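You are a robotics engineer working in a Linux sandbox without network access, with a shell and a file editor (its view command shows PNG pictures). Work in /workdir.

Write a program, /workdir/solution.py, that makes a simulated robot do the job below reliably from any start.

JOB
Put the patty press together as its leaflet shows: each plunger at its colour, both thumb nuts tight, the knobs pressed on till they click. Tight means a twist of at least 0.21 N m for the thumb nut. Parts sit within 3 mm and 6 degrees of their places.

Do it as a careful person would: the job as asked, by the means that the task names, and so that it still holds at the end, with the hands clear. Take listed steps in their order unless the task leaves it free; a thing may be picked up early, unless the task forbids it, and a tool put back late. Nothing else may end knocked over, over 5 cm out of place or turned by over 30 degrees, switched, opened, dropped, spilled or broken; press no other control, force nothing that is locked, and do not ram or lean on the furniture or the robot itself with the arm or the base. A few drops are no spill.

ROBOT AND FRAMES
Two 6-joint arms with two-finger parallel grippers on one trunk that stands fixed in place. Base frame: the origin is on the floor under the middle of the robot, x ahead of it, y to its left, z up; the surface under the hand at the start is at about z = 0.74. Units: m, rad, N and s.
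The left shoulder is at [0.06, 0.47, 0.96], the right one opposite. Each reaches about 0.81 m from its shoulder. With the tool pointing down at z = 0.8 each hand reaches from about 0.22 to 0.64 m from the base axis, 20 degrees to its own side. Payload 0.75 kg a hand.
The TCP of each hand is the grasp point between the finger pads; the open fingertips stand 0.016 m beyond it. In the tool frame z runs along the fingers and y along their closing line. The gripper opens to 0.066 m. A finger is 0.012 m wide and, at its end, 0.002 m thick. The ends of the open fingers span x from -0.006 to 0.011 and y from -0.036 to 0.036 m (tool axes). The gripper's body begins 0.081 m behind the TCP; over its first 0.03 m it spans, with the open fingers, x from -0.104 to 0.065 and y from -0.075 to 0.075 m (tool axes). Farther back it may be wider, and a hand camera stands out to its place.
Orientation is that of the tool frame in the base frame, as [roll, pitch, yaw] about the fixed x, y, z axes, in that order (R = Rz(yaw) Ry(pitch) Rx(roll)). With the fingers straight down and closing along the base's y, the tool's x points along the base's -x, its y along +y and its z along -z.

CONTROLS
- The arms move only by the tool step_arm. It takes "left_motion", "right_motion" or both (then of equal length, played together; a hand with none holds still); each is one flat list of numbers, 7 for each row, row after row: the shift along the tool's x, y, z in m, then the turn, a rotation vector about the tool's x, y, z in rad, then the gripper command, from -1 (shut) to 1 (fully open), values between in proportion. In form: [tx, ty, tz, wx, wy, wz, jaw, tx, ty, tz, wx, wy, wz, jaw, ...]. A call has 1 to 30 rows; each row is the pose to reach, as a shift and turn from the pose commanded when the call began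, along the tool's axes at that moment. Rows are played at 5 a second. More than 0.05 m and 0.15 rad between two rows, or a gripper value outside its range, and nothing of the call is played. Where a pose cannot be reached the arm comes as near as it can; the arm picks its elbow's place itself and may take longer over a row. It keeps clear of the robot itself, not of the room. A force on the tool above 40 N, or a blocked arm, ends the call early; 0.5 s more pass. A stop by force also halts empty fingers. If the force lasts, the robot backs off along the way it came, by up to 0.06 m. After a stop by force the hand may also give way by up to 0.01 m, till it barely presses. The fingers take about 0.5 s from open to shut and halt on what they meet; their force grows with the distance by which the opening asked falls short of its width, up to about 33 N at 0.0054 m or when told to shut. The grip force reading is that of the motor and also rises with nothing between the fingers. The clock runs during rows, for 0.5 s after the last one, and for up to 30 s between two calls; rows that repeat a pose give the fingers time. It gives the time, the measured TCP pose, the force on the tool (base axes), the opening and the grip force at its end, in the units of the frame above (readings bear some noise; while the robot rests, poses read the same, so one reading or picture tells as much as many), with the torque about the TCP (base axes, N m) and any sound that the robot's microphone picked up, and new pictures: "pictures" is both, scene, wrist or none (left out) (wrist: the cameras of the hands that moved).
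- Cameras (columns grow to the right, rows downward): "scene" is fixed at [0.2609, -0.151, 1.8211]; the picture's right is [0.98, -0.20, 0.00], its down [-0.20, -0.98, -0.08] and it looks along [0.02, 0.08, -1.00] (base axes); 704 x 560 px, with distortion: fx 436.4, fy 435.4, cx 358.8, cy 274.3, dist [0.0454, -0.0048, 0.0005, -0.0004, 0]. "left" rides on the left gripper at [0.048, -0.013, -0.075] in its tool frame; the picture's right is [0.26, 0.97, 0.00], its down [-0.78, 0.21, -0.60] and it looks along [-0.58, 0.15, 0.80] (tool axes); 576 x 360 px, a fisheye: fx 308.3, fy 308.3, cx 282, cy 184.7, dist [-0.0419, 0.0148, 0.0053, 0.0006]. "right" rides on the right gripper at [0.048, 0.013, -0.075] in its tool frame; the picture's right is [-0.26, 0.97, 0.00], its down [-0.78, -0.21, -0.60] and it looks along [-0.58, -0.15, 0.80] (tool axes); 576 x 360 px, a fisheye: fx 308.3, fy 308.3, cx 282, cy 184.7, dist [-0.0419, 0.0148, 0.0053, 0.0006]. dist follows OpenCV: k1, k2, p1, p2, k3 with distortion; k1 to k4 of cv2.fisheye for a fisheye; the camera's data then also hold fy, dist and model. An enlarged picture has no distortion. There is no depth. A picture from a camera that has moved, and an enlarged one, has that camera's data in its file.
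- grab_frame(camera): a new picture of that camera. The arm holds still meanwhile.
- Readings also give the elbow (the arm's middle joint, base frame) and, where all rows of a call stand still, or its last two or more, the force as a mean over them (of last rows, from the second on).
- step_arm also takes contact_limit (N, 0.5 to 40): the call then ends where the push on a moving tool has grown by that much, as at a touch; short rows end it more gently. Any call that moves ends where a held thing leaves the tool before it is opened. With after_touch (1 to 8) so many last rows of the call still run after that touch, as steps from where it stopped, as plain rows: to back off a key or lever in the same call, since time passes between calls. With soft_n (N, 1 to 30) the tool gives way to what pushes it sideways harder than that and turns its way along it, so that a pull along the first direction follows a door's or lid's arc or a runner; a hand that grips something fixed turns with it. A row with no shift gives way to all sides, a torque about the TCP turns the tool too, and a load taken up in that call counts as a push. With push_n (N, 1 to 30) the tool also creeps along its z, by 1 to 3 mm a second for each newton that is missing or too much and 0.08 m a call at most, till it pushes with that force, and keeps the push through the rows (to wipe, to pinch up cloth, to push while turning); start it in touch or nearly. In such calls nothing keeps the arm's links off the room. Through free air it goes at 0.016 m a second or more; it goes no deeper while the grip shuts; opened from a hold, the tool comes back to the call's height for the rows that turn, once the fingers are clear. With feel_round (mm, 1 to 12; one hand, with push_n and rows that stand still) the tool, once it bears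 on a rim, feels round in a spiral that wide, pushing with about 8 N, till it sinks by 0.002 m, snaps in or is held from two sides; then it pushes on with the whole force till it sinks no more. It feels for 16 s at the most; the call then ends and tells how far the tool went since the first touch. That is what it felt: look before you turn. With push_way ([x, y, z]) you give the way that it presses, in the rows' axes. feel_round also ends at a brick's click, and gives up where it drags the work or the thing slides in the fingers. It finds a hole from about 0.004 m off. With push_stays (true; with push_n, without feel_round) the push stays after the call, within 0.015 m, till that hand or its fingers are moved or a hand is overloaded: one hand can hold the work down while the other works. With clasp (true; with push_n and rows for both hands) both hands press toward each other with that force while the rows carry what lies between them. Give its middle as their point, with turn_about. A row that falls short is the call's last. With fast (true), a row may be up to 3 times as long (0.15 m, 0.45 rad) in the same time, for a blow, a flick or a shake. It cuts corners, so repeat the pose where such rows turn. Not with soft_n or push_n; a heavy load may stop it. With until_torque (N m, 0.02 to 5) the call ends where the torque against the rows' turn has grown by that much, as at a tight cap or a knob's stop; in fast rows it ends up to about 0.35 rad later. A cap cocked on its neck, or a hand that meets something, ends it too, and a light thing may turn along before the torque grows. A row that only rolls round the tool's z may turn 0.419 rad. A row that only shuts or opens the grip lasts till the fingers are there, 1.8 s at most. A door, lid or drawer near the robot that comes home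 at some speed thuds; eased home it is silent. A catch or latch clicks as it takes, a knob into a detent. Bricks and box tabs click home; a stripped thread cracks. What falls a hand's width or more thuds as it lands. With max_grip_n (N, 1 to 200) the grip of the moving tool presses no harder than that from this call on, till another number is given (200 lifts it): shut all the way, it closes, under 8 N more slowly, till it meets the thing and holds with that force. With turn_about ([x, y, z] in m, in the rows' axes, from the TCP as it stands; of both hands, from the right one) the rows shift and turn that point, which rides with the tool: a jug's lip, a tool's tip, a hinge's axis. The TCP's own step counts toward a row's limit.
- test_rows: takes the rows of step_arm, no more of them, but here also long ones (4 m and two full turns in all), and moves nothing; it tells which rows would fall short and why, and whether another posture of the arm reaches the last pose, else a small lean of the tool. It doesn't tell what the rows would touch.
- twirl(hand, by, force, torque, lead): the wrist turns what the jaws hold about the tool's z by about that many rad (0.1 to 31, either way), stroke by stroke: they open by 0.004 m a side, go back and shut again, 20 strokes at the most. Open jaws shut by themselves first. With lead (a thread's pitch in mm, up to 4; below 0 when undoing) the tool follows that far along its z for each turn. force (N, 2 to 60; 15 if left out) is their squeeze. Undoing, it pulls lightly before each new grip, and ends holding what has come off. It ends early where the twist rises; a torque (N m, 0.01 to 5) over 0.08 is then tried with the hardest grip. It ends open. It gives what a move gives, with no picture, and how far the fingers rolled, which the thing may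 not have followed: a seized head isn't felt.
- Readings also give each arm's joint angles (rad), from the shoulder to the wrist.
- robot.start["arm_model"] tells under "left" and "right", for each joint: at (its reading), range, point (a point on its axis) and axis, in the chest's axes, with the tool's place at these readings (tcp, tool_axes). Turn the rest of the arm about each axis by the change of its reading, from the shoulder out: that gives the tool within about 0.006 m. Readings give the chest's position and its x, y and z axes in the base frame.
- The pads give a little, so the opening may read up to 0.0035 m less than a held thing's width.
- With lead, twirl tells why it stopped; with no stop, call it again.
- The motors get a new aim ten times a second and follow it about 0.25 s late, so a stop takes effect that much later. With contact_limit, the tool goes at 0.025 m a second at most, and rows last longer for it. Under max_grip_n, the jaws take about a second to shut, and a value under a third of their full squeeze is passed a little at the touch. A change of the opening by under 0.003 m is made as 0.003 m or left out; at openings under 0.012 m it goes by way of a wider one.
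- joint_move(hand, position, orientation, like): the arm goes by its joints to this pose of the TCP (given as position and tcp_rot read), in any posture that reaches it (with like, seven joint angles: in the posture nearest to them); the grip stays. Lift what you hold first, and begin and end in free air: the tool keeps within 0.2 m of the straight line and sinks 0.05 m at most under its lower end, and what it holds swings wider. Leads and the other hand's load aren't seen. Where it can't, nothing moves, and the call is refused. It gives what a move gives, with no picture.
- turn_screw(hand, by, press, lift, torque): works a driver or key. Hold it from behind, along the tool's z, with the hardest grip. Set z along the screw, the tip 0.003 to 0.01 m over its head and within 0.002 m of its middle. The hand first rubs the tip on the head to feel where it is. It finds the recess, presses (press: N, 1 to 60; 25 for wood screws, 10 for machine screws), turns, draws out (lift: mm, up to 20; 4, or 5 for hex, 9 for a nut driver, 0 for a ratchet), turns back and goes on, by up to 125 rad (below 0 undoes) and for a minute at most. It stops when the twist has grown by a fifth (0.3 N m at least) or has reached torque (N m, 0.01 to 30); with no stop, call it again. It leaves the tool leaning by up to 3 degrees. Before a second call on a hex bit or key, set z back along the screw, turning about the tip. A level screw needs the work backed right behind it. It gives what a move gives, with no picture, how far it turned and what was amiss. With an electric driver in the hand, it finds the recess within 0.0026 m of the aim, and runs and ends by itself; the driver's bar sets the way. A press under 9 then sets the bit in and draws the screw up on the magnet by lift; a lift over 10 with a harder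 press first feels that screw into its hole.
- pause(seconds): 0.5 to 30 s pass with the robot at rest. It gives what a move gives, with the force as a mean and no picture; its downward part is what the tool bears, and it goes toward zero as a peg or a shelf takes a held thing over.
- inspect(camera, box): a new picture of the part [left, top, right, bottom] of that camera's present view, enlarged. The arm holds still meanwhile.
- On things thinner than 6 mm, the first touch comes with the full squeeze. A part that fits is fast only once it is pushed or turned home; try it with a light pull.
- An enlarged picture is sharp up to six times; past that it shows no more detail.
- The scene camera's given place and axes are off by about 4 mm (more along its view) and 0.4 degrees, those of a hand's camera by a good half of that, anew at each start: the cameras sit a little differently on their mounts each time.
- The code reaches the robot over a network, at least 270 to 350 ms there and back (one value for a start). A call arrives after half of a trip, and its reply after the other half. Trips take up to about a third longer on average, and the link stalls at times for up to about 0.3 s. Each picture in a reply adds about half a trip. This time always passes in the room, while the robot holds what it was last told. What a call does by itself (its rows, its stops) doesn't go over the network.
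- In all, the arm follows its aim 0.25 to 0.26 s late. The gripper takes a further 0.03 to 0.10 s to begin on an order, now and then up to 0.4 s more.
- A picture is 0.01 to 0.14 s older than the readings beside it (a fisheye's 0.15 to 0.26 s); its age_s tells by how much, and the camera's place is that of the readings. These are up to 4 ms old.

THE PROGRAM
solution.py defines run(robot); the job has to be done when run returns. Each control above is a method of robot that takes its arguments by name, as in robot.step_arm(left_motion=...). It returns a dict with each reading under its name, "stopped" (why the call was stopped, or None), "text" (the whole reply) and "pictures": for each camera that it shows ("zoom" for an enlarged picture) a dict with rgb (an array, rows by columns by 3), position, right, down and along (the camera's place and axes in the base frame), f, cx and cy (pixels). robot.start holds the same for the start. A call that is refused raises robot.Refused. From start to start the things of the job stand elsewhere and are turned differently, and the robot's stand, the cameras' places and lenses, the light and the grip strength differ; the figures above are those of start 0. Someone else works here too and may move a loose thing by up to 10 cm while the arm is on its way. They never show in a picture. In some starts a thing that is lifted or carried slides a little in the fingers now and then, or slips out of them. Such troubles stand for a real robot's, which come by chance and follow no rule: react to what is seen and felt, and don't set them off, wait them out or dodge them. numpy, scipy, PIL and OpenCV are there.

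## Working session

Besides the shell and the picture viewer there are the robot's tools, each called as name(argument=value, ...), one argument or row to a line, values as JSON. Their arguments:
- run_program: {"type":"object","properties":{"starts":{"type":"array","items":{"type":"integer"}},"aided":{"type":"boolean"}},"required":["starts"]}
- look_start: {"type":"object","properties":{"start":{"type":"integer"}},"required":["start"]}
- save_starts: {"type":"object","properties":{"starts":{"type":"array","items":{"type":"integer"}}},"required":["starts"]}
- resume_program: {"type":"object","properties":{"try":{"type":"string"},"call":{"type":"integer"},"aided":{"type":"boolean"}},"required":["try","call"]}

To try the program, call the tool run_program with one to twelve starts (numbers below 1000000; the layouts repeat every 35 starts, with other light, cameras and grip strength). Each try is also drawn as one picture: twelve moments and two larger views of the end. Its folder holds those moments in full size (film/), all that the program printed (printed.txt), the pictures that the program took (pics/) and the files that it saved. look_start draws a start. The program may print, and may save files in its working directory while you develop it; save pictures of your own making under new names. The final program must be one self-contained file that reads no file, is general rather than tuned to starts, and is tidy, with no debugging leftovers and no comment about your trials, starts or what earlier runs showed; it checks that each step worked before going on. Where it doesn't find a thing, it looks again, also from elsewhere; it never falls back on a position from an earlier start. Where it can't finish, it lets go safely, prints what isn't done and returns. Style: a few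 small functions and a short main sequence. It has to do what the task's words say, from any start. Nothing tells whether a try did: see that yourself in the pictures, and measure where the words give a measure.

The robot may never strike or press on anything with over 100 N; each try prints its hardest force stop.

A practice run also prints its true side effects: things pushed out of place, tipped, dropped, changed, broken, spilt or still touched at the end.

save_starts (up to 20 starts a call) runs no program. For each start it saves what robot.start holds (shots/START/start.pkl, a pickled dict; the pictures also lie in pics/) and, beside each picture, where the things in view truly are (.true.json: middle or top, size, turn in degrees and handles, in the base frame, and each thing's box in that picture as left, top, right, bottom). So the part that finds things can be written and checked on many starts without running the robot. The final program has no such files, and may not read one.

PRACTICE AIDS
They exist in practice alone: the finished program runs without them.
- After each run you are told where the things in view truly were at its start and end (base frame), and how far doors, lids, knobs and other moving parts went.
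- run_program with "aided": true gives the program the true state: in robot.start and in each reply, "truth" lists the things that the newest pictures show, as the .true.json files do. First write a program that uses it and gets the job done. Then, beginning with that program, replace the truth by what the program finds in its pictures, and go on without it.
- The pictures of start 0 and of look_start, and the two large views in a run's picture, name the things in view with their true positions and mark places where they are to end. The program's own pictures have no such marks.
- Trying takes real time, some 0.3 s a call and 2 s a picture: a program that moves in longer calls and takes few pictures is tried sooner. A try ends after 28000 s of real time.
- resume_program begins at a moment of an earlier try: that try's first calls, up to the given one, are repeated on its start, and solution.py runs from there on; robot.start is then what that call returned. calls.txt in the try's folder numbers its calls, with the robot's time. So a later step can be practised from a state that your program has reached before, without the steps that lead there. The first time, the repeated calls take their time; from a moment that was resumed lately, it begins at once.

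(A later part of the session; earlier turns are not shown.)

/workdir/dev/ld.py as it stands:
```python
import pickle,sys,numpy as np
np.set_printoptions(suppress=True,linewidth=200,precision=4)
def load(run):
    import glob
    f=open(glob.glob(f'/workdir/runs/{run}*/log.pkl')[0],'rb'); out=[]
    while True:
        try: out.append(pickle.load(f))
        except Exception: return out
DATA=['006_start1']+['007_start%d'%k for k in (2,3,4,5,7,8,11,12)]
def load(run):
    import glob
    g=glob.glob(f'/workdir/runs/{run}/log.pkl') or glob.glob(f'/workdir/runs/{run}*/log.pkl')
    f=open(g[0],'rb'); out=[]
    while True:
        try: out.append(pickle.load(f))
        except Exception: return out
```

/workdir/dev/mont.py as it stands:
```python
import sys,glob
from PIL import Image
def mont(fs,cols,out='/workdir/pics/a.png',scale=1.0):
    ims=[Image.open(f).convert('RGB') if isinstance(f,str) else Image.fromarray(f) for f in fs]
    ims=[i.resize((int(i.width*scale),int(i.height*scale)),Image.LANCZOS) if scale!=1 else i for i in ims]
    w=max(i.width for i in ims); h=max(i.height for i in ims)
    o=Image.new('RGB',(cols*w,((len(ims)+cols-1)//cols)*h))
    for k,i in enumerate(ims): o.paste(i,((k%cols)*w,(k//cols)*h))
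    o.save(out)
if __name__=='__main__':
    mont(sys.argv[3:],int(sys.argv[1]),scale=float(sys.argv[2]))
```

run_program(
  starts=[0,2,5,6,7,10,12,13],
  aided=true,
)

```text
start 0: the program ran to its end; ended at 2542 s after 975 calls; force stops 0; side effects: none; picture: runs/024_start0/film.png
truly, at the start (base frame, m): ejector disc middle [0.317, 0.313, 0.747], turned 155.0 degrees; mould ring middle [0.311, 0.184, 0.761], turned -77.0 degrees; red plunger middle [0.441, -0.222, 0.792], turned -107.0 degrees; ejector disc middle [0.407, 0.289, 0.747], turned 10.0 degrees; mould ring middle [0.561, 0.201, 0.761], turned 62.0 degrees; yellow plunger middle [0.316, -0.254, 0.792], turned -123.0 degrees; ejector disc middle [0.681, 0.157, 0.747], turned 39.0 degrees; mould ring middle [0.412, 0.183, 0.761], turned 85.0 degrees; green plunger middle [0.655, -0.134, 0.792], turned -105.0 degrees; bridge bar middle [0.358, -0.029, 0.746], turned -94.0 degrees; spacer tube middle [0.625, 0.029, 0.767], turned -174.0 degrees; spacer tube middle [0.566, -0.005, 0.767], turned 176.0 degrees; red plunger knob middle [0.303, -0.328, 0.753], turned -73.0 degrees; yellow plunger knob middle [0.429, -0.333, 0.753], turned -121.0 degrees; green plunger knob middle [0.507, -0.304, 0.753], turned -120.0 degrees; thumb nut middle [0.291, 0.08, 0.747], turned -25.0 degrees
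truly, at the end (base frame, m): mould ring middle [0.47, 0.039, 0.775], turned -88.0 degrees; red plunger middle [0.47, 0.04, 0.821], turned -89.0 degrees; mould ring middle [0.47, -0.027, 0.775], turned 41.0 degrees; yellow plunger middle [0.47, -0.027, 0.821], turned -116.0 degrees; mould ring middle [0.469, -0.092, 0.775], turned 36.0 degrees; green plunger middle [0.469, -0.092, 0.821], turned -110.0 degrees; bridge bar middle [0.47, -0.027, 0.815], turned -90.0 degrees; spacer tube middle [0.47, 0.092, 0.781], turned 159.0 degrees; spacer tube middle [0.469, -0.144, 0.781], turned 173.0 degrees; red plunger knob middle [0.47, 0.04, 0.876], turned 29.0 degrees; yellow plunger knob middle [0.47, -0.027, 0.876], turned -83.0 degrees; green plunger knob middle [0.469, -0.092, 0.876], turned -98.0 degrees; thumb nut middle [0.47, 0.092, 0.828], turned -26.0 degrees; thumb nut middle [0.468, -0.144, 0.828], turned 91.0 degrees; ketchup sample middle [0.355, 0.485, 0.76], turned -90.0 degrees; white plug middle [0.451, -0.594, 0.747], turned -90.0 degrees
Looking again: the fingers met something beside the disc.
The patty press is put together.

start 2: the program ran to its end; ended at 2359 s after 867 calls; force stops 0; side effects: none; picture: runs/024_start2/film.png
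truly, at the start (base frame, m): ejector disc middle [0.358, 0.265, 0.747], turned 160.0 degrees; mould ring middle [0.516, 0.114, 0.761], turned 179.0 degrees; red plunger middle [0.506, -0.273, 0.792], turned 80.0 degrees; ejector disc middle [0.5, 0.246, 0.747], turned -122.0 degrees; mould ring middle [0.373, 0.152, 0.761], turned 83.0 degrees; yellow plunger middle [0.417, -0.278, 0.792], turned -86.0 degrees; ejector disc middle [0.616, 0.15, 0.747], turned 164.0 degrees; mould ring middle [0.632, 0.02, 0.761], turned -157.0 degrees; green plunger middle [0.632, -0.233, 0.792], turned 4.0 degrees; bridge bar middle [0.431, -0.053, 0.746], turned -90.0 degrees; spacer tube middle [0.376, 0.027, 0.767], turned 85.0 degrees; spacer tube middle [0.627, -0.132, 0.767], turned -159.0 degrees; red plunger knob middle [0.348, -0.379, 0.753], turned 32.0 degrees; yellow plunger knob middle [0.431, -0.364, 0.753], turned 18.0 degrees; green plunger knob middle [0.571, -0.37, 0.753], turned 167.0 degrees; thumb nut middle [0.364, -0.053, 0.747], turned 51.0 degrees
truly, at the end (base frame, m): mould ring middle [0.519, -0.009, 0.775], turned 159.0 degrees; red plunger middle [0.519, -0.009, 0.821], turned 90.0 degrees; mould ring middle [0.52, -0.074, 0.775], turned 38.0 degrees; yellow plunger middle [0.52, -0.073, 0.821], turned -74.0 degrees; mould ring middle [0.52, -0.14, 0.775], turned 152.0 degrees; green plunger middle [0.52, -0.141, 0.821], turned 17.0 degrees; bridge bar middle [0.52, -0.074, 0.815], turned -90.0 degrees; spacer tube middle [0.519, 0.044, 0.781], turned 94.0 degrees; spacer tube middle [0.519, -0.192, 0.781], turned -149.0 degrees; red plunger knob middle [0.519, -0.009, 0.876], turned 129.0 degrees; yellow plunger knob middle [0.52, -0.073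, 0.876], turned 44.0 degrees; green plunger knob middle [0.52, -0.141, 0.876], turned -169.0 degrees; thumb nut middle [0.52, 0.043, 0.828], turned 64.0 degrees; thumb nut middle [0.519, -0.193, 0.828], turned -86.0 degrees; ketchup sample middle [0.405, 0.435, 0.76], turned -90.0 degrees; tasting board middle [0.497, 0.655, 0.753], turned -90.0 degrees
The patty press is put together.

start 5: the program ran to its end; ended at 2415 s after 895 calls; force stops 0; side effects: none; picture: runs/024_start5/film.png
truly, at the start (base frame, m): ejector disc middle [0.384, 0.275, 0.747], turned -118.0 degrees; mould ring middle [0.504, 0.118, 0.761], turned -145.0 degrees; red plunger middle [0.41, -0.263, 0.792], turned 78.0 degrees; ejector disc middle [0.485, 0.227, 0.747], turned 85.0 degrees; mould ring middle [0.618, -0.034, 0.761], turned -12.0 degrees; yellow plunger middle [0.314, -0.286, 0.792], turned -178.0 degrees; ejector disc middle [0.408, 0.161, 0.747], turned -126.0 degrees; mould ring middle [0.318, 0.124, 0.761], turned 50.0 degrees; green plunger middle [0.547, -0.276, 0.792], turned -113.0 degrees; bridge bar middle [0.365, -0.075, 0.746], turned -90.0 degrees; spacer tube middle [0.321, 0.223, 0.767], turned -165.0 degrees; spacer tube middle [0.652, 0.108, 0.767], turned 41.0 degrees; red plunger knob middle [0.343, -0.381, 0.753], turned -38.0 degrees; yellow plunger knob middle [0.418, -0.334, 0.753], turned 126.0 degrees; green plunger knob middle [0.628, -0.275, 0.753], turned 140.0 degrees; thumb nut middle [0.294, -0.033, 0.747], turned -91.0 degrees
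truly, at the end (base frame, m): mould ring middle [0.471, -0.009, 0.775], turned -153.0 degrees; red plunger middle [0.471, -0.009, 0.821], turned 98.0 degrees; mould ring middle [0.47, -0.141, 0.775], turned -72.0 degrees; yellow plunger middle [0.471, -0.075, 0.821], turned -170.0 degrees; mould ring middle [0.471, -0.075, 0.775], turned 30.0 degrees; green plunger middle [0.47, -0.141, 0.821], turned -94.0 degrees; bridge bar middle [0.47, -0.076, 0.815], turned -90.0 degrees; spacer tube middle [0.469, -0.194, 0.781], turned 144.0 degrees; spacer tube middle [0.47, 0.043, 0.781], turned 25.0 degrees; red plunger knob middle [0.471, -0.009, 0.876], turned 44.0 degrees; yellow plunger knob middle [0.471, -0.075, 0.876], turned 149.0 degrees; green plunger knob middle [0.47, -0.141, 0.876], turned 160.0 degrees; thumb nut middle [0.47, 0.043, 0.828], turned -87.0 degrees; thumb nut middle [0.469, -0.193, 0.828], turned 81.0 degrees; ketchup sample middle [0.355, 0.435, 0.76], turned -90.0 degrees; tasting board middle [0.447, 0.655, 0.753], turned -90.0 degrees
The patty press is put together.

start 6: the program ran to its end; ended at 2133 s after 795 calls; force stops 0; side effects: none; picture: runs/024_start6/film.png
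truly, at the start (base frame, m): ejector disc middle [0.3, 0.324, 0.747], turned -16.0 degrees; mould ring middle [0.32, 0.197, 0.761], turned 2.0 degrees; red plunger middle [0.438, -0.208, 0.792], turned 64.0 degrees; ejector disc middle [0.466, 0.319, 0.747], turned -83.0 degrees; mould ring middle [0.455, 0.168, 0.761], turned -72.0 degrees; yellow plunger middle [0.301, -0.219, 0.792], turned -117.0 degrees; ejector disc middle [0.612, -0.12, 0.747], turned -81.0 degrees; mould ring middle [0.611, 0.111, 0.761], turned -149.0 degrees; green plunger middle [0.518, -0.215, 0.792], turned -91.0 degrees; bridge bar middle [0.365, -0.007, 0.746], turned -93.0 degrees; spacer tube middle [0.527, 0.175, 0.767], turned -94.0 degrees; spacer tube middle [0.544, -0.29, 0.767], turned 48.0 degrees; red plunger knob middle [0.306, -0.337, 0.753], turned 23.0 degrees; yellow plunger knob middle [0.454, -0.296, 0.753], turned 167.0 degrees; green plunger knob middle [0.62, -0.248, 0.753], turned -54.0 degrees; thumb nut middle [0.306, 0.121, 0.747], turned 100.0 degrees
truly, at the end (base frame, m): mould ring middle [0.47, -0.025, 0.775], turned -17.0 degrees; red plunger middle [0.469, 0.041, 0.821], turned 81.0 degrees; mould ring middle [0.47, 0.041, 0.775], turned -100.0 degrees; yellow plunger middle [0.47, -0.025, 0.821], turned -118.0 degrees; mould ring middle [0.47, -0.09, 0.775], turned -141.0 degrees; green plunger middle [0.47, -0.091, 0.821], turned -78.0 degrees; bridge bar middle [0.469, -0.026, 0.815], turned -90.0 degrees; spacer tube middle [0.471, 0.093, 0.781], turned -102.0 degrees; spacer tube middle [0.469, -0.144, 0.781], turned 66.0 degrees; red plunger knob middle [0.469, 0.041, 0.876], turned -35.0 degrees; yellow plunger knob middle [0.47, -0.025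, 0.876], turned -169.0 degrees; green plunger knob middle [0.47, -0.091, 0.876], turned -32.0 degrees; thumb nut middle [0.47, 0.093, 0.828], turned 99.0 degrees; thumb nut middle [0.47, -0.143, 0.828], turned -55.0 degrees; ketchup sample middle [0.355, 0.485, 0.76], turned -90.0 degrees; barbecue sauce sample middle [0.443, 0.485, 0.76], turned -90.0 degrees
Looking again: the disc is not where it was.
The patty press is put together.

start 7: the program ran to its end; ended at 2489 s after 939 calls; force stops 0; side effects: none; picture: runs/024_start7/film.png
truly, at the start (base frame, m): ejector disc middle [0.536, 0.426, 0.747], turned 20.0 degrees; mould ring middle [0.641, 0.01, 0.761], turned 63.0 degrees; red plunger middle [0.457, -0.145, 0.792], turned -98.0 degrees; ejector disc middle [0.619, 0.433, 0.747], turned 124.0 degrees; mould ring middle [0.669, 0.281, 0.761], turned -30.0 degrees; yellow plunger middle [0.351, -0.064, 0.792], turned -82.0 degrees; ejector disc middle [0.437, 0.364, 0.747], turned -34.0 degrees; mould ring middle [0.312, 0.431, 0.761], turned -103.0 degrees; green plunger middle [0.674, -0.068, 0.792], turned 175.0 degrees; bridge bar middle [0.412, 0.129, 0.746], turned -100.0 degrees; spacer tube middle [0.332, 0.029, 0.767], turned -145.0 degrees; spacer tube middle [0.654, -0.183, 0.767], turned -157.0 degrees; red plunger knob middle [0.355, -0.213, 0.753], turned -134.0 degrees; yellow plunger knob middle [0.43, -0.218, 0.753], turned 45.0 degrees; green plunger knob middle [0.567, -0.158, 0.753], turned -71.0 degrees; thumb nut middle [0.328, 0.158, 0.747], turned 101.0 degrees
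truly, at the end (base frame, m): mould ring middle [0.52, 0.008, 0.775], turned 45.0 degrees; red plunger middle [0.521, 0.139, 0.821], turned -57.0 degrees; mould ring middle [0.521, 0.073, 0.775], turned -56.0 degrees; yellow plunger middle [0.521, 0.073, 0.821], turned -60.0 degrees; mould ring middle [0.52, 0.14, 0.775], turned -56.0 degrees; green plunger middle [0.521, 0.008, 0.821], turned 157.0 degrees; bridge bar middle [0.52, 0.074, 0.815], turned -90.0 degrees; spacer tube middle [0.519, 0.193, 0.781], turned -119.0 degrees; spacer tube middle [0.52, -0.044, 0.781], turned -139.0 degrees; red plunger knob middle [0.521, 0.139, 0.876], turned -100.0 degrees; yellow plunger knob middle [0.521, 0.073, 0.876], turned 81.0 degrees; green plunger knob middle [0.521, 0.008, 0.876], turned -56.0 degrees; thumb nut middle [0.52, 0.193, 0.828], turned 105.0 degrees; thumb nut middle [0.52, -0.043, 0.828], turned 58.0 degrees; ketchup sample middle [0.405, 0.585, 0.76], turned -90.0 degrees; burger sauce sample middle [0.405, 0.503, 0.76], turned -90.0 degrees
The patty press is put together.

start 10: the program ran to its end; ended at 2288 s after 869 calls; force stops 0; side effects: none; picture: runs/024_start10/film.png
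truly, at the start (base frame, m): ejector disc middle [0.568, 0.115, 0.747], turned -49.0 degrees; mould ring middle [0.307, 0.216, 0.761], turned -160.0 degrees; red plunger middle [0.458, -0.254, 0.792], turned 154.0 degrees; ejector disc middle [0.554, 0.218, 0.747], turned -27.0 degrees; mould ring middle [0.429, 0.195, 0.761], turned 11.0 degrees; yellow plunger middle [0.327, -0.286, 0.792], turned -5.0 degrees; ejector disc middle [0.58, 0.315, 0.747], turned -138.0 degrees; mould ring middle [0.648, -0.139, 0.761], turned 23.0 degrees; green plunger middle [0.555, -0.23, 0.792], turned -51.0 degrees; bridge bar middle [0.385, 0.011, 0.746], turned -92.0 degrees; spacer tube middle [0.564, -0.119, 0.767], turned -156.0 degrees; spacer tube middle [0.579, -0.037, 0.767], turned 81.0 degrees; red plunger knob middle [0.309, -0.349, 0.753], turned 1.0 degrees; yellow plunger knob middle [0.428, -0.326, 0.753], turned 20.0 degrees; green plunger knob middle [0.614, -0.321, 0.753], turned 51.0 degrees; thumb nut middle [0.315, -0.012, 0.747], turned -143.0 degrees
truly, at the end (base frame, m): mould ring middle [0.47, 0.041, 0.775], turned -162.0 degrees; red plunger middle [0.469, 0.041, 0.821], turned 175.0 degrees; mould ring middle [0.47, -0.025, 0.775], turned -2.0 degrees; yellow plunger middle [0.469, -0.026, 0.821], turned 7.0 degrees; mould ring middle [0.47, -0.09, 0.775], turned -34.0 degrees; green plunger middle [0.471, -0.09, 0.821], turned -34.0 degrees; bridge bar middle [0.47, -0.025, 0.815], turned -90.0 degrees; spacer tube middle [0.47, 0.093, 0.781], turned 119.0 degrees; red plunger knob middle [0.469, 0.041, 0.876], turned 99.0 degrees; yellow plunger knob middle [0.469, -0.026, 0.876], turned 45.0 degrees; green plunger knob middle [0.471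, -0.09, 0.876], turned 79.0 degrees; thumb nut middle [0.47, 0.093, 0.828], turned -137.0 degrees; thumb nut middle [0.469, -0.143, 0.828], turned 158.0 degrees; ketchup sample middle [0.355, 0.485, 0.76], turned -90.0 degrees; white plug middle [0.451, -0.594, 0.747], turned -90.0 degrees; barbecue sauce sample middle [0.443, 0.485, 0.76], turned -90.0 degrees
Looking again: stopped in row 6 (left hand): the held thing left the tool; the commanded pose is now the measured one.
The patty press is put together.

start 12: the program ran to its end; ended at 2464 s after 920 calls; force stops 0; side effects: none; picture: runs/024_start12/film.png
truly, at the start (base frame, m): ejector disc middle [0.305, 0.346, 0.747], turned -120.0 degrees; mould ring middle [0.391, 0.484, 0.761], turned -175.0 degrees; red plunger middle [0.472, -0.081, 0.792], turned 24.0 degrees; ejector disc middle [0.492, 0.407, 0.747], turned -10.0 degrees; mould ring middle [0.601, 0.467, 0.761], turned -133.0 degrees; yellow plunger middle [0.346, -0.058, 0.792], turned 131.0 degrees; ejector disc middle [0.29, 0.249, 0.747], turned 113.0 degrees; mould ring middle [0.616, 0.361, 0.761], turned 119.0 degrees; green plunger middle [0.607, 0.024, 0.792], turned 70.0 degrees; bridge bar middle [0.375, 0.138, 0.746], turned -85.0 degrees; spacer tube middle [0.568, 0.147, 0.767], turned 114.0 degrees; spacer tube middle [0.544, 0.348, 0.767], turned -4.0 degrees; red plunger knob middle [0.482, -0.182, 0.753], turned 69.0 degrees; yellow plunger knob middle [0.394, -0.171, 0.753], turned 6.0 degrees; green plunger knob middle [0.547, -0.11, 0.753], turned 105.0 degrees; thumb nut middle [0.298, 0.145, 0.747], turned -17.0 degrees
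truly, at the end (base frame, m): mould ring middle [0.47, 0.191, 0.775], turned 147.0 degrees; red plunger middle [0.469, 0.191, 0.821], turned 79.0 degrees; mould ring middle [0.471, 0.125, 0.775], turned -173.0 degrees; yellow plunger middle [0.471, 0.125, 0.821], turned 153.0 degrees; mould ring middle [0.47, 0.059, 0.775], turned 84.0 degrees; green plunger middle [0.47, 0.06, 0.821], turned 61.0 degrees; bridge bar middle [0.47, 0.125, 0.815], turned -90.0 degrees; spacer tube middle [0.47, 0.007, 0.781], turned 80.0 degrees; spacer tube middle [0.47, 0.243, 0.781], turned -20.0 degrees; red plunger knob middle [0.469, 0.191, 0.876], turned 120.0 degrees; yellow plunger knob middle [0.471, 0.125, 0.876], turned 28.0 degrees; green plunger knob middle [0.47, 0.06, 0.876], turned 119.0 degrees; thumb nut middle [0.47, 0.243, 0.828], turned -4.0 degrees; thumb nut middle [0.47, 0.007, 0.828], turned -23.0 degrees; ketchup sample middle [0.355, 0.635, 0.76], turned -90.0 degrees; burger sauce sample middle [0.355, 0.553, 0.76], turned -90.0 degrees
Looking again: the yellow knob is not where it was.
The patty press is put together.

start 13: the program ran to its end; ended at 2507 s after 958 calls; force stops 0; side effects: none; picture: runs/024_start13/film.png
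truly, at the start (base frame, m): ejector disc middle [0.386, 0.421, 0.747], turned 25.0 degrees; mould ring middle [0.345, 0.271, 0.761], turned -110.0 degrees; red plunger middle [0.421, -0.122, 0.792], turned 91.0 degrees; ejector disc middle [0.552, 0.325, 0.747], turned 91.0 degrees; mould ring middle [0.293, 0.171, 0.761], turned 163.0 degrees; yellow plunger middle [0.308, -0.126, 0.792], turned 168.0 degrees; ejector disc middle [0.648, 0.316, 0.747], turned -30.0 degrees; mould ring middle [0.599, 0.031, 0.761], turned 166.0 degrees; green plunger middle [0.517, -0.116, 0.792], turned -132.0 degrees; bridge bar middle [0.384, 0.075, 0.746], turned -91.0 degrees; spacer tube middle [0.566, 0.213, 0.767], turned 174.0 degrees; spacer tube middle [0.598, -0.083, 0.767], turned 101.0 degrees; red plunger knob middle [0.311, -0.232, 0.753], turned -65.0 degrees; yellow plunger knob middle [0.393, -0.239, 0.753], turned -91.0 degrees; green plunger knob middle [0.657, -0.069, 0.753], turned 19.0 degrees; thumb nut middle [0.275, 0.301, 0.747], turned 171.0 degrees
truly, at the end (base frame, m): mould ring middle [0.47, 0.073, 0.775], turned -120.0 degrees; red plunger middle [0.47, 0.139, 0.821], turned 134.0 degrees; mould ring middle [0.471, 0.139, 0.775], turned 177.0 degrees; yellow plunger middle [0.47, 0.074, 0.821], turned -167.0 degrees; mould ring middle [0.469, 0.008, 0.775], turned 157.0 degrees; green plunger middle [0.469, 0.009, 0.821], turned -119.0 degrees; bridge bar middle [0.469, 0.074, 0.815], turned -90.0 degrees; red plunger knob middle [0.47, 0.139, 0.876], turned -20.0 degrees; yellow plunger knob middle [0.47, 0.074, 0.876], turned -56.0 degrees; green plunger knob middle [0.469, 0.009, 0.876], turned 34.0 degrees; thumb nut middle [0.47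, 0.192, 0.828], turned -89.0 degrees; thumb nut middle [0.47, -0.044, 0.828], turned 118.0 degrees; ketchup sample middle [0.355, 0.585, 0.76], turned -90.0 degrees; burger sauce sample middle [0.355, 0.503, 0.76], turned -90.0 degrees; barbecue sauce sample middle [0.443, 0.585, 0.76], turned -90.0 degrees; relish sample middle [0.443, 0.503, 0.76], turned -90.0 degrees
Looking again: the fingers met something beside the green knob.
Looking again: the fingers met something beside the green knob.
The patty press is put together.
```

```bash
cd /workdir; python dev/sm.py '024_*'; grep -H "OFF\|wiggle" runs/024_*/log.txt | cut -c1-200
```

```text
024_start0 
   !28 the fingers met something beside the disc
    di di di(3@79) ri* ri ri ri[q0.0@180] pl pl pl sp sp ba(3@364) nu T2165:-0.23 T8:-0.43 nu T2175:-0.36 T12:-0.37 kn P24 kn(5@882) P20 kn[q0.0@940] P20 {'snap'} []
024_start10 di* di di di ri ri ri pl pl pl sp* sp sp 
   !365 stopped in row 6 (left hand): the held thing left the tool; the commanded pose is now the measured one
    ba nu T2176:-0.41 T2:-0.19 nu T2169:-0.39 T8:-0.37 kn P16 kn P20 kn[q0.0@834] P16 {'snap'} []
024_start12 di(2@20) di di ri ri ri[q0.0@122] pl[q0.0@150] pl* pl pl sp* sp sp ba nu T2175:-0.38 T18:-0.30 nu T2177:-0.31 T84:-0.28 T21:-0.20 kn* 
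   !787 the yellow knob is not where it was
    kn P20 kn P24 kn[q0.0@881] P20 {'snap'} []
024_start13 di di di ri ri ri pl* pl pl pl sp sp ba(3@316) nu T2172:-0.32 T11:-0.33 nu T2185:-0.41 T21:-0.23 
   !736 the fingers met something beside the green knob
    kn[q0.0@749] 
   !779 the fingers met something beside the green knob
    P28 kn* kn* kn[q0.0@878] P24 kn[q0.0@918] P24 {'snap'} []
024_start2 di* di* di di di ri* ri[q0.0@166] ri* ri ri pl pl pl sp sp ba nu T2310:-0.31 T10:-0.33 nu T2193:-0.19 T4:-0.41 kn P24 kn P24 kn P24 {'snap'} []
024_start5 di* di di di ri[q0.0@114] ri ri pl pl pl sp* sp sp ba(3@362) nu T2162:-0.25 T27:-0.30 nu T2304:-0.38 T3:-0.17 kn P24 kn P16 kn(7@830)[q0.0@830] P24 {'snap'} []
024_start6 
   !20 the disc is not where it was
    di di di ri[q0.0@103] ri ri pl pl pl sp sp ba nu T2182:-0.27 T4:-0.26 nu T2172:-0.16 T10:-0.20 kn P20 kn P24 kn P20 {'snap'} []
024_start7 ri* di(2@49) di(2@71) di ri ri ri pl[q0.0@192] pl* pl pl(3@263)[q0.48@263] sp sp ba nu T2189:-0.41 T1:-0.32 nu T2177:-0.43 T1:-0.26 kn* kn* kn P24 kn P24 kn[q0.0@907] P24 {'snap'} []
runs/024_start0/log.txt:23 OFF 6.55 False
runs/024_start0/log.txt:71 OFF 8.32 False
runs/024_start0/log.txt:99 wiggle 6.44 [[-0.14 0.70 0.85]]
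runs/024_start0/log.txt:161 wiggle 16.12 [[-1.62 1.93 7.56]]
runs/024_start0/log.txt:217 OFF 6.75 False
runs/024_start0/log.txt:336 OFF 6.18 False
runs/024_start0/log.txt:392 wiggle 50.35 [[-1.64 -0.47 47.47] [-3.52 -1.43 41.98]]
runs/024_start0/log.txt:403 wiggle 46.17 [[-1.30 -0.01 41.82] [-3.15 -0.65 37.82]]
runs/024_start0/log.txt:415 wiggle 28.83 [[0.15 1.06 22.36] [-0.40 -0.00 25.53]]
runs/024_start0/log.txt:448 wiggle 15.01 [[0.51 -0.60 10.60]]
runs/024_start0/log.txt:585 OFF 6.57 True
runs/024_start0/log.txt:692 OFF 7.67 False
runs/024_start0/log.txt:810 OFF 11.28 True
runs/024_start0/log.txt:825 OFF 6.16 True
runs/024_start0/log.txt:827 OFF 10.33 True
runs/024_start0/log.txt:853 OFF 9.61 False
runs/024_start0/log.txt:901 wiggle 11.67 [[-0.03 -1.35 11.55]]
runs/024_start0/log.txt:912 wiggle 11.29 [[-0.55 -0.59 11.26]]
runs/024_start0/log.txt:920 wiggle 13.00 [[-1.28 -3.49 7.24]]
runs/024_start10/log.txt:366 OFF 6.54 True
runs/024_start10/log.txt:376 OFF 6.24 True
runs/024_start10/log.txt:564 OFF 7.94 True
runs/024_start10/log.txt:601 wiggle 14.31 [[-1.32 -0.03 10.60]]
runs/024_start10/log.txt:730 OFF 9.69 True
runs/024_start10/log.txt:732 OFF 12.68 True
runs/024_start10/log.txt:748 OFF 6.74 True
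runs/024_start10/log.txt:750 OFF 10.80 True
runs/024_start12/log.txt:38 wiggle 4.95 [[-0.77 0.73 -0.01]]
runs/024_start12/log.txt:396 wiggle 15.24 [[-1.15 -0.70 6.34]]
runs/024_start12/log.txt:556 OFF 7.63 True
runs/024_start12/log.txt:577 OFF 7.36 True
runs/024_start12/log.txt:732 OFF 7.34 True
runs/024_start13/log.txt:32 OFF 7.34 False
runs/024_start13/log.txt:94 OFF 8.90 False
runs/024_start13/log.txt:339 wiggle 55.98 [[-0.41 1.18 53.25] [-0.93 0.11 54.83]]
runs/024_start13/log.txt:380 OFF 7.13 False
runs/024_start13/log.txt:388 wiggle 15.52 [[-0.61 -0.59 10.01]]
runs/024_start13/log.txt:552 OFF 7.18 True
runs/024_start13/log.txt:566 OFF 7.38 True
runs/024_start13/log.txt:582 OFF 9.32 False
runs/024_start13/log.txt:591 wiggle 13.92 [[0.19 0.66 9.63]]
runs/024_start13/log.txt:705 OFF 9.23 True
runs/024_start13/log.txt:731 OFF 8.18 False
runs/024_start13/log.txt:751 OFF 6.40 False
runs/024_start2/log.txt:85 OFF 7.68 False
runs/024_start2/log.txt:593 OFF 9.67 True
runs/024_start2/log.txt:755 OFF 6.79 True
runs/024_start2/log.txt:774 OFF 6.63 False
runs/024_start2/log.txt:775 OFF 6.97 False
runs/024_start5/log.txt:60 OFF 6.22 False
runs/024_start5/log.txt:134 wiggle 12.02 [[-1.59 -1.11 6.27]]
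runs/024_start5/log.txt:201 OFF 6.76 False
runs/024_start5/log.txt:387 wiggle 56.02 [[-0.32 0.72 51.15] [-1.22 0.41 54.58]]
runs/024_start5/log.txt:557 OFF 11.16 True
runs/024_start5/log.txt:560 OFF 6.46 False
runs/024_start5/log.txt:574 OFF 6.02 False
runs/024_start5/log.txt:736 OFF 11.10 True
runs/024_start5/log.txt:750 OFF 9.84 True
runs/024_start5/log.txt:847 wiggle 9.27 [[-0.17 -0.68 9.07]]
runs/024_start5/log.txt:858 wiggle 8.82 [[0.35 -0.03 8.75]]
runs/024_start5/log.txt:867 wiggle 8.56 [[0.32 0.07 8.55]]
runs/024_start5/log.txt:880 OFF 6.99 False
runs/024_start6/log.txt:137 wiggle 16.22 [[-0.70 2.67 9.10]]
runs/024_start6/log.txt:502 OFF 6.25 True
runs/024_start6/log.txt:673 OFF 6.60 True
runs/024_start6/log.txt:693 OFF 7.13 False
runs/024_start7/log.txt:30 OFF 9.40 False
runs/024_start7/log.txt:68 wiggle 4.75 [[-0.38 0.62 0.02]]
runs/024_start7/log.txt:87 wiggle 6.05 [[-0.66 1.54 0.18]]
runs/024_start7/log.txt:129 OFF 6.60 False
runs/024_start7/log.txt:281 wiggle 28.33 [[0.64 -1.12 27.93]]
runs/024_start7/log.txt:289 wiggle 27.58 [[-2.81 1.30 19.54]]
runs/024_start7/log.txt:577 OFF 6.06 True
runs/024_start7/log.txt:593 OFF 11.26 True
runs/024_start7/log.txt:747 OFF 8.99 True
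```

```bash
cd /workdir && for s in 0 13 10; do echo == $s; grep -n -B14 -A6 MISSED runs/024_start$s/log.txt | cut -c1-230; done
```

```text
== 0
19-18 route 40.00 1
20-19 mount [0.65 0.67] [-3.72 0.17 2.96]
21-19 locate right 0.92 511 [0.81 0.65 1.63 -0.30 0.07 -0.04] [0.49 0.56 0.38 0.11 0.15 0.07]
22-19 plan disc 3.55 [[left 40.00 40.00 [0.75 1.03] [0.89 0.80]]] 
23-19 route 40.00 1
24-21 route 24.64 2
25-23 OFF 6.55 False
26-23 mount [0.69 0.63] [-0.69 0.57 0.71]
27-23 locate left 1.00 111 [2.20 -1.12 0.56 -0.10 -0.19 -0.24] [0.19 0.26 0.23 0.16 0.16 0.17]
28-23 refit disc 1.00 [-0.01 -0.01 0.00 0.00 0.00 0.00]
29-24 mount [0.69 0.66] [-0.98 0.93 0.88]
30-24 locate left 0.99 100 [-0.37 0.31 -0.22 0.03 0.06 -0.03] [0.28 0.29 0.25 0.14 0.16 0.16]
31-24 refit disc 0.99 [0.02 0.01 0.00 0.00 0.00 0.00]
32-27 align 2 [[0.49 -0.30 0.20 2.32 3.61 2.10]] [0.98]
33:28 MISSED the fingers met something beside the disc
34-30 route 27.40 2
35-41 survey kept 17
36-41 survey 17 [0.47 -0.03 0.74] []
37-41 plan disc 3.75 [[left 36.00 36.00 [0.83 -2.44] [0.83 -2.46]]] 
38-41 route 29.56 2
39-43 mount [0.70 0.67] [-2.12 -0.24 1.01]
== 13
646-714 stroke 20.63 True [-0.03 0.11 -0.23] 28.40 [0.10 1.01 -0.53] true [0.47, 0.192, 0.828] tilt 0 yaw -89.0
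647-717 route 36.38 2
648-729 survey kept 17
649-729 survey 17 [0.48 0.06 0.74] []
650-729 plan green knob 3.32 [[right 40.00 40.00 [0.78 0.12] [1.40 0.15]]] 
651-729 route 40.00 1
652-731 OFF 8.18 False
653-731 mount [0.62 0.67] [-0.56 1.18 -3.63]
654-731 locate right 1.00 59 [-2.74 -1.11 1.40 -0.03 0.05 0.02] [0.83 0.48 0.71 0.33 0.27 0.30]
655-731 refit green knob 1.00 [-0.00 -0.00 0.00 0.00 0.00 0.00]
656-732 mount [0.63 0.67] [-1.06 1.16 -3.84]
657-732 locate right 0.96 71 [-0.36 0.24 -0.47 0.05 0.01 -0.02] [0.57 0.34 0.44 0.35 0.30 0.31]
658-732 refit green knob 0.96 [0.01 0.02 0.00 0.00 0.00 0.00]
659-735 align 2 [[0.99 -0.13 1.24 5.18 2.98 0.66]] [0.42]
660:736 MISSED the fingers met something beside the green knob
661-738 route 40.00 2
662-749 survey kept 17
663-749 survey 17 [0.48 0.06 0.74] []
664-749 plan green knob 3.81 [[right 40.00 40.00 [0.74 -2.64] [1.38 -2.55]]] 
665-749 route 36.61 1
666-751 OFF 6.40 False
--
684-771 lower 3.00 [[-0.55 0.94 2.93]]
685-772 lower -1.50 [[-0.03 2.00 2.15]]
686-774 mount [0.64 0.69] [-1.79 0.88 -3.53]
687-774 locate right 0.80 695 [-0.39 -1.31 -1.51 -0.16 0.09 -0.07] [0.19 0.25 0.43 0.11 0.09 0.06]
688-774 refit green knob 0.96 [0.06 -0.05 0.13 0.01 -0.01 0.00]
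689-774 placed green knob [0.00 0.00 2.15] 0.96 true [0.47, 0.008, 0.877] tilt 0 yaw 33.0
690-774 route 40.00 3
691-776 mount [0.62 0.65] [-0.71 1.41 -3.36]
692-776 locate right 0.83 402 [1.17 -1.93 -1.33 0.48 -0.29 -0.10] [0.40 0.31 0.47 0.14 0.18 0.14]
693-776 refit green knob 1.00 [0.25 0.02 0.25 0.04 -0.03 -0.00]
694-777 mount [0.61 0.65] [-0.69 1.67 -3.25]
695-777 locate right 0.84 421 [-0.60 -0.29 -0.21 -0.09 0.14 0.18] [0.30 0.23 0.35 0.11 0.15 0.12]
696-777 refit green knob 0.98 [-0.02 -0.08 0.20 0.02 -0.05 0.00]
697-778 align 0 [[0.77 0.69 1.25 2.63 0.23 1.53]] [0.80]
698:779 MISSED the fingers met something beside the green knob
699-781 route 40.00 1
700-792 survey kept 17
701-792 survey 17 [0.48 0.06 0.74] []
702-792 route 40.00 1
703-794 mount [0.68 0.65] [0.95 1.85 -3.77]
704-794 locate left 0.93 476 [-1.08 -1.09 0.02 -0.09 -0.02 -0.05] [0.42 0.26 0.35 0.12 0.19 0.09]
== 10
377-352 route 28.80 4
378-354 mount [0.65 0.64] [0.29 -3.03 -2.92]
379-354 locate right 0.93 687 [1.59 0.90 0.03 -0.03 0.84 0.25] [0.18 0.13 0.23 0.08 0.15 0.06]
380-354 refit bar 1.00 [-0.10 -0.24 0.00 0.00 0.00 -0.03]
381-355 mount [0.64 0.65] [-2.77 -0.05 3.91]
382-355 locate left 0.94 550 [-0.20 0.16 0.82 0.14 0.25 -0.06] [0.11 0.17 0.30 0.09 0.16 0.05]
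383-355 refit bar 0.99 [-0.07 -0.02 0.00 0.00 0.00 -0.03]
384-355 mount [0.65 0.64] [0.25 -2.98 -2.84]
385-355 locate right 0.94 624 [0.44 -0.62 0.22 -0.17 -0.16 0.03] [0.12 0.14 0.18 0.06 0.12 0.05]
386-355 refit bar 0.99 [-0.06 -0.02 0.00 0.00 0.00 0.03]
387-359 align 3 [[-0.56 0.67 -0.18 4.73 3.23 4.20] [-0.90 0.27 -0.23 1.83 4.22 0.55]] [-0.96 -0.30]
388-362 align 1 [[0.31 0.23 0.54 -1.32 2.08 -1.49] [-0.08 -0.66 1.46 1.26 4.03 -6.62]] [-0.16 0.99]
389-363 closed [31.60 32.00]
390-365 TEXT [stopped in row 6 (left hand): the held thing left the tool; the commanded pose is now the measured one]
391:365 MISSED stopped in row 6 (left hand): the held thing left the tool; the commanded pose is now the measured one
392-366 OFF 6.54 True
393-366 route 28.35 3
394-367 grip bar 0.61 [333] [0.09 1.09 -0.62 -0.20 -0.26 0.06]
395-367 locate right 0.85 254 [-0.41 0.24 0.40 0.10 0.00 -0.16] [0.24 0.18 0.32 0.06 0.14 0.08]
396-369 align 1 [[0.07 -1.03 -0.30 -5.21 2.16 -3.38]] [4.27]
397-370 lower 2.00 [[-0.36 0.72 1.97]]
```

```bash
cd /workdir && cat dev/jr.py; python dev/jr.py 024_start0 left 24 29; python dev/jr.py 024_start13 right 732 737;  python dev/jr.py 024_start13 right 776 780
```

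```text
exec(open('lib.py').read())
import sys
def trace(run,side,lo,hi):
    L=load(run); cmd=None
    for n,name,kw,r in L:
        if name=='joint_move' and kw['hand']==side: cmd=pose(kw['position'],Rotation.from_euler('xyz',kw['orientation']).as_matrix())
        if name=='step_arm' and f'{side}_motion' in kw:
            rows=np.reshape(kw[f'{side}_motion'],(-1,7)); C=[cmd@pose(x[:3],turn(x[3:6])) for x in rows]; cmd=C[-1]
            rd=pose(r[f'{side}_position'],Rotation.from_euler('xyz',r[f'{side}_tcp_rot']).as_matrix())
            if lo<=n<=hi:
                qc=solve(SHOULDERS[side],cmd); q=solve(SHOULDERS[side],rd)
                print(n,len(rows),'t%.1f'%r['time'],'qc',qc[1:3].round(3),qc[3:5].round(2),'q-qc',((q-qc)*1e3).round().astype(int),'z',round(rd[2,3]*1e3-740,1),'zc',round(cmd[2,3]*1e3-740,1),'F',r[f'{side}_wrist_force'],r['stopped'] or '', [l[:150] for l in r['text'].splitlines() if 'short' in l or 'reach' in l])
            if r['stopped']: cmd=rd
if __name__=='__main__': trace(sys.argv[1],sys.argv[2],int(sys.argv[3]),int(sys.argv[4]))Traceback (most recent call last):
  File "/workdir/dev/jr.py", line 1, in <module>
    exec(open('lib.py').read())
         ~~~~^^^^^^^^^^
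FileNotFoundError: [Errno 2] No such file or directory: 'lib.py'
Traceback (most recent call last):
  File "/workdir/dev/jr.py", line 1, in <module>
    exec(open('lib.py').read())
         ~~~~^^^^^^^^^^
FileNotFoundError: [Errno 2] No such file or directory: 'lib.py'
Traceback (most recent call last):
  File "/workdir/dev/jr.py", line 1, in <module>
    exec(open('lib.py').read())
         ~~~~^^^^^^^^^^
FileNotFoundError: [Errno 2] No such file or directory: 'lib.py'
```

```bash
cd /workdir/dev && python jr.py 024_start0 left 23 29; python jr.py 024_start13 right 731 737;  python jr.py 024_start13 right 776 780; cat ov.py; cat lib.py
```

```text
23 15 t72.0 qc [0.988 0.982] [-0.72  0.65] q-qc [ 2 23 17  0 -1  7] z 51.7 zc 73.4 F [0.7, -0.8, -0.5]  []
24 6 t74.4 qc [1.056 0.891] [-0.7   0.65] q-qc [ 0 22 18  4  4  1] z 38.2 zc 60.7 F [1.5, -0.4, 0.3]  []
25 5 t76.5 qc [1.059 0.883] [-0.7   0.65] q-qc [ 1 21 27 -6 -5 13] z 37.4 zc 61.6 F [11.6, -2.9, -2.4]  []
26 5 t78.4 qc [1.058 0.882] [-0.7   0.65] q-qc [  1  23  29  -9 -10  16] z 37.7 zc 63.1 F [6.0, -1.9, -2.3]  []
27 5 t80.3 qc [1.057 0.881] [-0.7   0.65] q-qc [ 1 23 26 -8 -5 14] z 39.4 zc 64.5 F [4.9, -1.1, -1.4]  []
28 11 t83.3 qc [1.143 0.757] [-0.66  0.67] q-qc [ 0 19 20 -4 -2  8] z 29.4 zc 49.9 F [-11.2, 3.7, 1.6]  []
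29 3 t84.8 qc [1.143 0.757] [-0.66  0.67] q-qc [ 0 19 19 -3 -1  7] z 29.6 zc 49.9 F [-8.2, 2.5, 2.5]  []
731 17 t1981.1 qc [0.919 1.049] [-0.06  0.39] q-qc [ 5 19 25 -4  1  1] z 74.3 zc 97.7 F [-6.2, -3.9, 0.4]  []
732 8 t1983.9 qc [1.028 0.906] [-0.05  0.43] q-qc [  4  26  13 -14   4  15] z 51.0 zc 75.3 F [-2.5, -1.2, -0.5]  []
733 5 t1986.0 qc [1.034 0.898] [-0.05  0.44] q-qc [ 5 25 16 -8  2 12] z 48.8 zc 73.3 F [-1.9, -1.9, 0.7]  []
734 5 t1987.9 qc [1.034 0.899] [-0.05  0.44] q-qc [ 4 25 14 -1  6  7] z 48.3 zc 72.9 F [-0.5, 1.1, -0.2]  []
735 5 t1989.7 qc [1.034 0.899] [-0.05  0.44] q-qc [  3  24  23 -16  -4  13] z 47.0 zc 72.9 F [-3.9, -3.1, -0.7]  []
736 11 t1992.8 qc [1.149 0.723] [-0.04  0.5 ] q-qc [ 4 22  7 -6 13  8] z 35.8 zc 56.5 F [-12.8, -8.7, 2.5]  []
737 3 t1994.4 qc [1.149 0.723] [-0.04  0.5 ] q-qc [ 4 23  5 -5 14  7] z 35.9 zc 56.5 F [-3.1, -2.0, 1.8]  []
776 18 t2083.4 qc [0.7   0.924] [-0.02  1.1 ] q-qc [ 3 19 27  1 -1  3] z 190.5 zc 212.4 F [-1.8, -1.1, -0.7]  []
777 6 t2085.7 qc [0.757 0.876] [-0.02  1.1 ] q-qc [  2  17  29  -2 -10   2] z 174.8 zc 195.4 F [4.6, 4.3, 0.5]  []
778 5 t2087.8 qc [0.759 0.877] [-0.02  1.09] q-qc [ 1 22 24 -3 -4  3] z 172.0 zc 194.2 F [1.6, 0.9, -0.4]  []
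779 10 t2090.7 qc [0.804 0.852] [-0.02  1.07] q-qc [ 2 20 10 -4 10  4] z 159.7 zc 176.7 F [-8.8, -10.7, -0.5]  []
780 3 t2092.3 qc [0.804 0.852] [-0.02  1.07] q-qc [ 2 17 18 -3 -7  3] z 159.7 zc 176.7 F [5.3, 5.0, 1.8]  []
# ov.py run cols scale n1 n2 ... : overlays of the sights at these calls
import sys,os; os.chdir('/workdir/dev')
exec(open('lib.py').read())
def mk(ts):
    out=[]
    for k,t,f,l,fit in ts: p=Part(k,t,f,l); p.fitted=fit; out.append(p)
    return out
def sights(run):
    out=[];rep={}
    for n,name,kw,r in load(run):
        if r is not None: rep[n]=r
        if name=='note:sight':
            m=max(k for k in rep if k<=n and kw['side'] in rep[k].get('pictures',{}))
            v=View(rep[m]['pictures'][kw['side']],kw['wood']); v.frame=kw['cam']; out.append((n,v,mk(kw['things']),mk(kw['fingers']),kw,rep[m]))
    return out
if __name__=='__main__':
    run,cols,scale=sys.argv[1],int(sys.argv[2]),float(sys.argv[3]); want=[int(x) for x in sys.argv[4:]]
    ims=[]
    for n,v,ts,fs,kw,r in sights(run):
        if n in want:
            im=draw(v,ts,ts+fs,scale); cv2.putText(im,str(n),(5,20),0,.7,(255,255,255),2); ims.append(im)
    mont(ims,cols)
import glob
DEBUG=False
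for _f in sorted(glob.glob('/workdir/src/[a-y]_*.py')): exec(compile(open(_f).read(),_f,'exec'))
from ld import load,DATA
from mont import mont
def draw(view,parts,things,scale=1,motion=np.eye(4),reach=2):
    img=cv2.resize(view.lens['rgb'],None,fx=scale,fy=scale,interpolation=cv2.INTER_CUBIC).copy()
    e=Edges(view,parts,things)
    if len(e.points):
        px,_=e.in_picture(view,motion); f,n,s=e.search(view,motion,reach)
        for p,q,w in zip(px,f,s):
            c=(0,255,0) if w>.5 and norm(p-q)<1.5 else (255,0,255)
            cv2.circle(img,tuple(int(round(((x+.5)*scale-.5)*16)) for x in p),14,c,-1,cv2.LINE_AA,4)
    return img
def survey_of(L):
    V=[View(r['pictures']['zoom']) for n,name,kw,r in L if name=='inspect' and kw['camera']=='scene'][:5]
    plan=Plan(V,(.2,-.5),(.8,.6)); s,base=find_base(V,plan)
    return V,base,find_loose(V,plan,[base]),s
def wrist_pics(L,h=None):
    out=[];last=None
    for n,name,kw,r in L:
        if r is None: continue
        if 'left_position' in r: last=r
        for c,p in r.get('pictures',{}).items():
            cam=kw['camera'] if c=='zoom' else c
            if cam!='scene' and (h is None or cam==h): out.append((cam,p,last,n))
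    return out
def log(*a): pass
def note(*a): pass
def truth_of(*a): return ''
def scatter(P,xl,yl,title='',size=560,lines=()):
    im=np.full((size,size,3),255,np.uint8); f=lambda x,y:(int((x-xl[0])/(xl[1]-xl[0])*size),int(size-(y-yl[0])/(yl[1]-yl[0])*size))
    for lim,ax in((xl,0),(yl,1)):
        st=10**np.floor(np.log10((lim[1]-lim[0])/3)); st*=5 if (lim[1]-lim[0])/st>16 else 1
        for v in np.arange(np.ceil(lim[0]/st)*st,lim[1],st):
            a,b=(f(v,yl[0]),f(v,yl[1])) if ax==0 else (f(xl[0],v),f(xl[1],v))
            cv2.line(im,a,b,(120,)*3 if abs(v)<1e-9 else (220,)*3,1); cv2.putText(im,'%g'%round(v,6),(a[0]+2,a[1]-3),0,.4,(0,0,0),1)
    for a,b in lines: cv2.line(im,f(*a),f(*b),(0,0,0),1)
    for p in P:
        k=int(p[2]) if len(p)>2 else 0; c=cv2.cvtColor(np.uint8([[[k*47%180,255,140+k*53%100]]]),cv2.COLOR_HSV2RGB)[0,0]
        cv2.circle(im,f(p[0],p[1]),2,tuple(int(x) for x in c),-1)
    cv2.putText(im,title,(40,20),0,.6,(0,0,0),2); cv2.rectangle(im,(0,0),(size-1,size-1),(0,0,0)); return im
```

```bash
cd /workdir && awk '$1>=830 && $1<=885' runs/024_start5/log.txt | grep -v "mount\|route" | cut -c1-170 | head -90
```

```text
830 plan yellow knob 0.11 [[right 8.00 8.00 [2.12 -0.22] [1.03 -0.20]]] 
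831 locate right 1.00 62 [0.52 -0.09 1.04 0.01 -0.05 0.00] [0.49 0.29 0.80 0.22 0.30 0.39]
831 refit yellow knob 1.00 [0.00 0.00 0.00 0.00 0.00 0.00]
832 locate right 1.00 74 [-1.11 0.11 -0.14 -0.02 0.05 0.01] [0.33 0.19 0.49 0.22 0.31 0.42]
832 refit yellow knob 1.00 [0.00 0.00 0.00 0.00 0.00 0.00]
833 align 0 [[0.84 0.50 0.89 1.52 -1.64 3.56]] [-1.47]
835 align 0 [[-0.44 0.16 0.49 1.33 2.70 1.81]] [-1.03]
836 closed [34.30]
838 grip yellow knob 0.88 [81] [0.59 -0.10 -0.42 0.58 -0.56 -0.01]
838 locate right 0.64 334 [0.44 -0.84 -0.50 0.05 0.03 0.17] [0.48 0.36 0.67 0.22 0.19 0.20]
838 refit yellow plunger 0.00 [-0.79 1.12 0.01 -0.44 -0.31 0.00]
839 grip yellow knob 0.85 [78] [-0.40 0.08 -0.02 0.47 -0.29 0.04]
839 locate right 0.69 348 [1.08 0.28 -0.21 0.15 -0.13 0.00] [0.35 0.26 0.49 0.17 0.14 0.16]
844 align 4 [[0.00 0.80 1.20 1.75 -1.99 -0.26]] [-0.57]
845 lower 7.00 [[0.92 -0.67 9.44]]
846 lower 3.00 [[2.10 0.07 9.27]]
847 wiggle 9.27 [[-0.17 -0.68 9.07]]
848 lower 6.07 [[0.73 0.04 9.53]]
849 lower 2.07 [[1.94 1.35 9.25]]
850 grip yellow knob 0.86 [79] [0.26 -0.18 -0.57 0.01 0.01 0.03]
850 locate right 0.70 340 [0.38 0.27 -0.06 0.12 -0.00 -0.02] [0.32 0.26 0.47 0.16 0.13 0.15]
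850 refit yellow plunger 0.00 [-0.52 0.80 0.00 -0.28 -0.18 -0.00]
851 grip yellow knob 0.86 [80] [0.29 0.31 0.41 0.29 -0.23 0.03]
851 locate right 0.70 346 [-0.63 -0.78 -0.17 -0.08 0.08 0.07] [0.29 0.24 0.42 0.15 0.12 0.14]
855 align 3 [[0.35 0.18 -0.22 0.41 -2.30 0.31]] [-1.98]
856 lower 6.25 [[0.63 0.73 8.83]]
857 lower 2.25 [[1.48 1.07 8.82]]
858 wiggle 8.82 [[0.35 -0.03 8.75]]
859 lower 5.75 [[0.64 0.76 8.87]]
860 lower 1.75 [[0.49 0.22 8.95]]
861 grip yellow knob 0.86 [80] [0.08 0.06 -0.19 -0.10 0.09 0.03]
861 locate right 0.70 343 [-0.67 -0.56 0.01 -0.09 0.14 0.06] [0.28 0.23 0.42 0.14 0.11 0.13]
861 refit yellow plunger 0.00 [-0.38 0.58 -0.00 -0.20 -0.13 -0.00]
862 grip yellow knob 0.85 [82] [-0.18 -0.28 -0.04 -0.05 0.04 0.04]
862 locate right 0.71 346 [0.80 0.65 0.02 0.10 -0.11 -0.01] [0.26 0.22 0.40 0.13 0.11 0.13]
864 align 1 [[-0.48 0.15 1.54 0.36 -1.83 4.66]] [-0.68]
865 lower 5.95 [[0.87 0.39 9.57]]
866 lower 1.95 [[2.74 1.60 8.56]]
867 wiggle 8.56 [[0.32 0.07 8.55]]
868 lower 5.55 [[0.69 0.40 8.63]]
869 lower 1.55 [[1.78 0.43 8.88]]
870 grip yellow knob 0.85 [78] [-0.04 0.33 0.14 -0.06 0.12 0.04]
870 locate right 0.70 340 [0.14 -0.13 -0.18 0.04 0.00 -0.03] [0.27 0.23 0.42 0.13 0.11 0.12]
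870 refit yellow plunger 0.00 [-0.36 0.57 -0.00 -0.20 -0.13 -0.00]
871 grip yellow knob 0.85 [79] [0.14 -0.01 -0.13 0.11 -0.09 0.03]
871 locate right 0.70 343 [-0.19 0.17 0.27 0.01 -0.04 0.03] [0.26 0.21 0.40 0.13 0.11 0.12]
872 align 0 [[0.03 0.19 -0.01 1.03 0.07 0.45]] [0.31]
873 lower 5.88 [[0.47 0.15 8.96]]
874 lower 1.88 [[-0.75 0.06 2.90]]
875 lower -1.50 [[0.24 0.83 0.83]]
877 locate right 0.74 424 [1.02 -0.45 -0.42 0.32 0.15 -0.07] [0.26 0.21 0.38 0.12 0.11 0.12]
877 refit yellow knob 0.99 [-0.50 0.14 0.21 0.02 -0.07 -0.00]
877 placed yellow knob [-0.91 -1.19 0.83] 0.99 true [0.471, -0.076, 0.877] tilt 0 yaw 150.0
878 locate right 0.75 421 [0.62 -0.57 0.42 -0.11 -0.14 -0.08] [0.32 0.24 0.43 0.13 0.12 0.12]
878 refit yellow knob 1.00 [-0.19 0.00 0.11 0.01 -0.02 0.00]
879 locate right 0.74 498 [-1.47 0.12 -0.01 -0.04 0.06 0.08] [0.22 0.17 0.27 0.12 0.10 0.10]
879 refit yellow knob 0.97 [-0.24 -0.03 0.27 0.04 -0.06 0.00]
880 OFF 6.99 False
881 align 1 [[-0.13 -0.59 0.36 -6.11 -0.79 -0.09]] [1.00]
883 align 0 [[-0.72 -0.86 -1.22 -6.06 -0.65 -0.35]] [0.50]
884 closed [34.30]
885 press 4 [0.40 0.21 -0.09] 34.30 true [0.47, -0.076, 0.877] tilt 0 yaw 149.0
```

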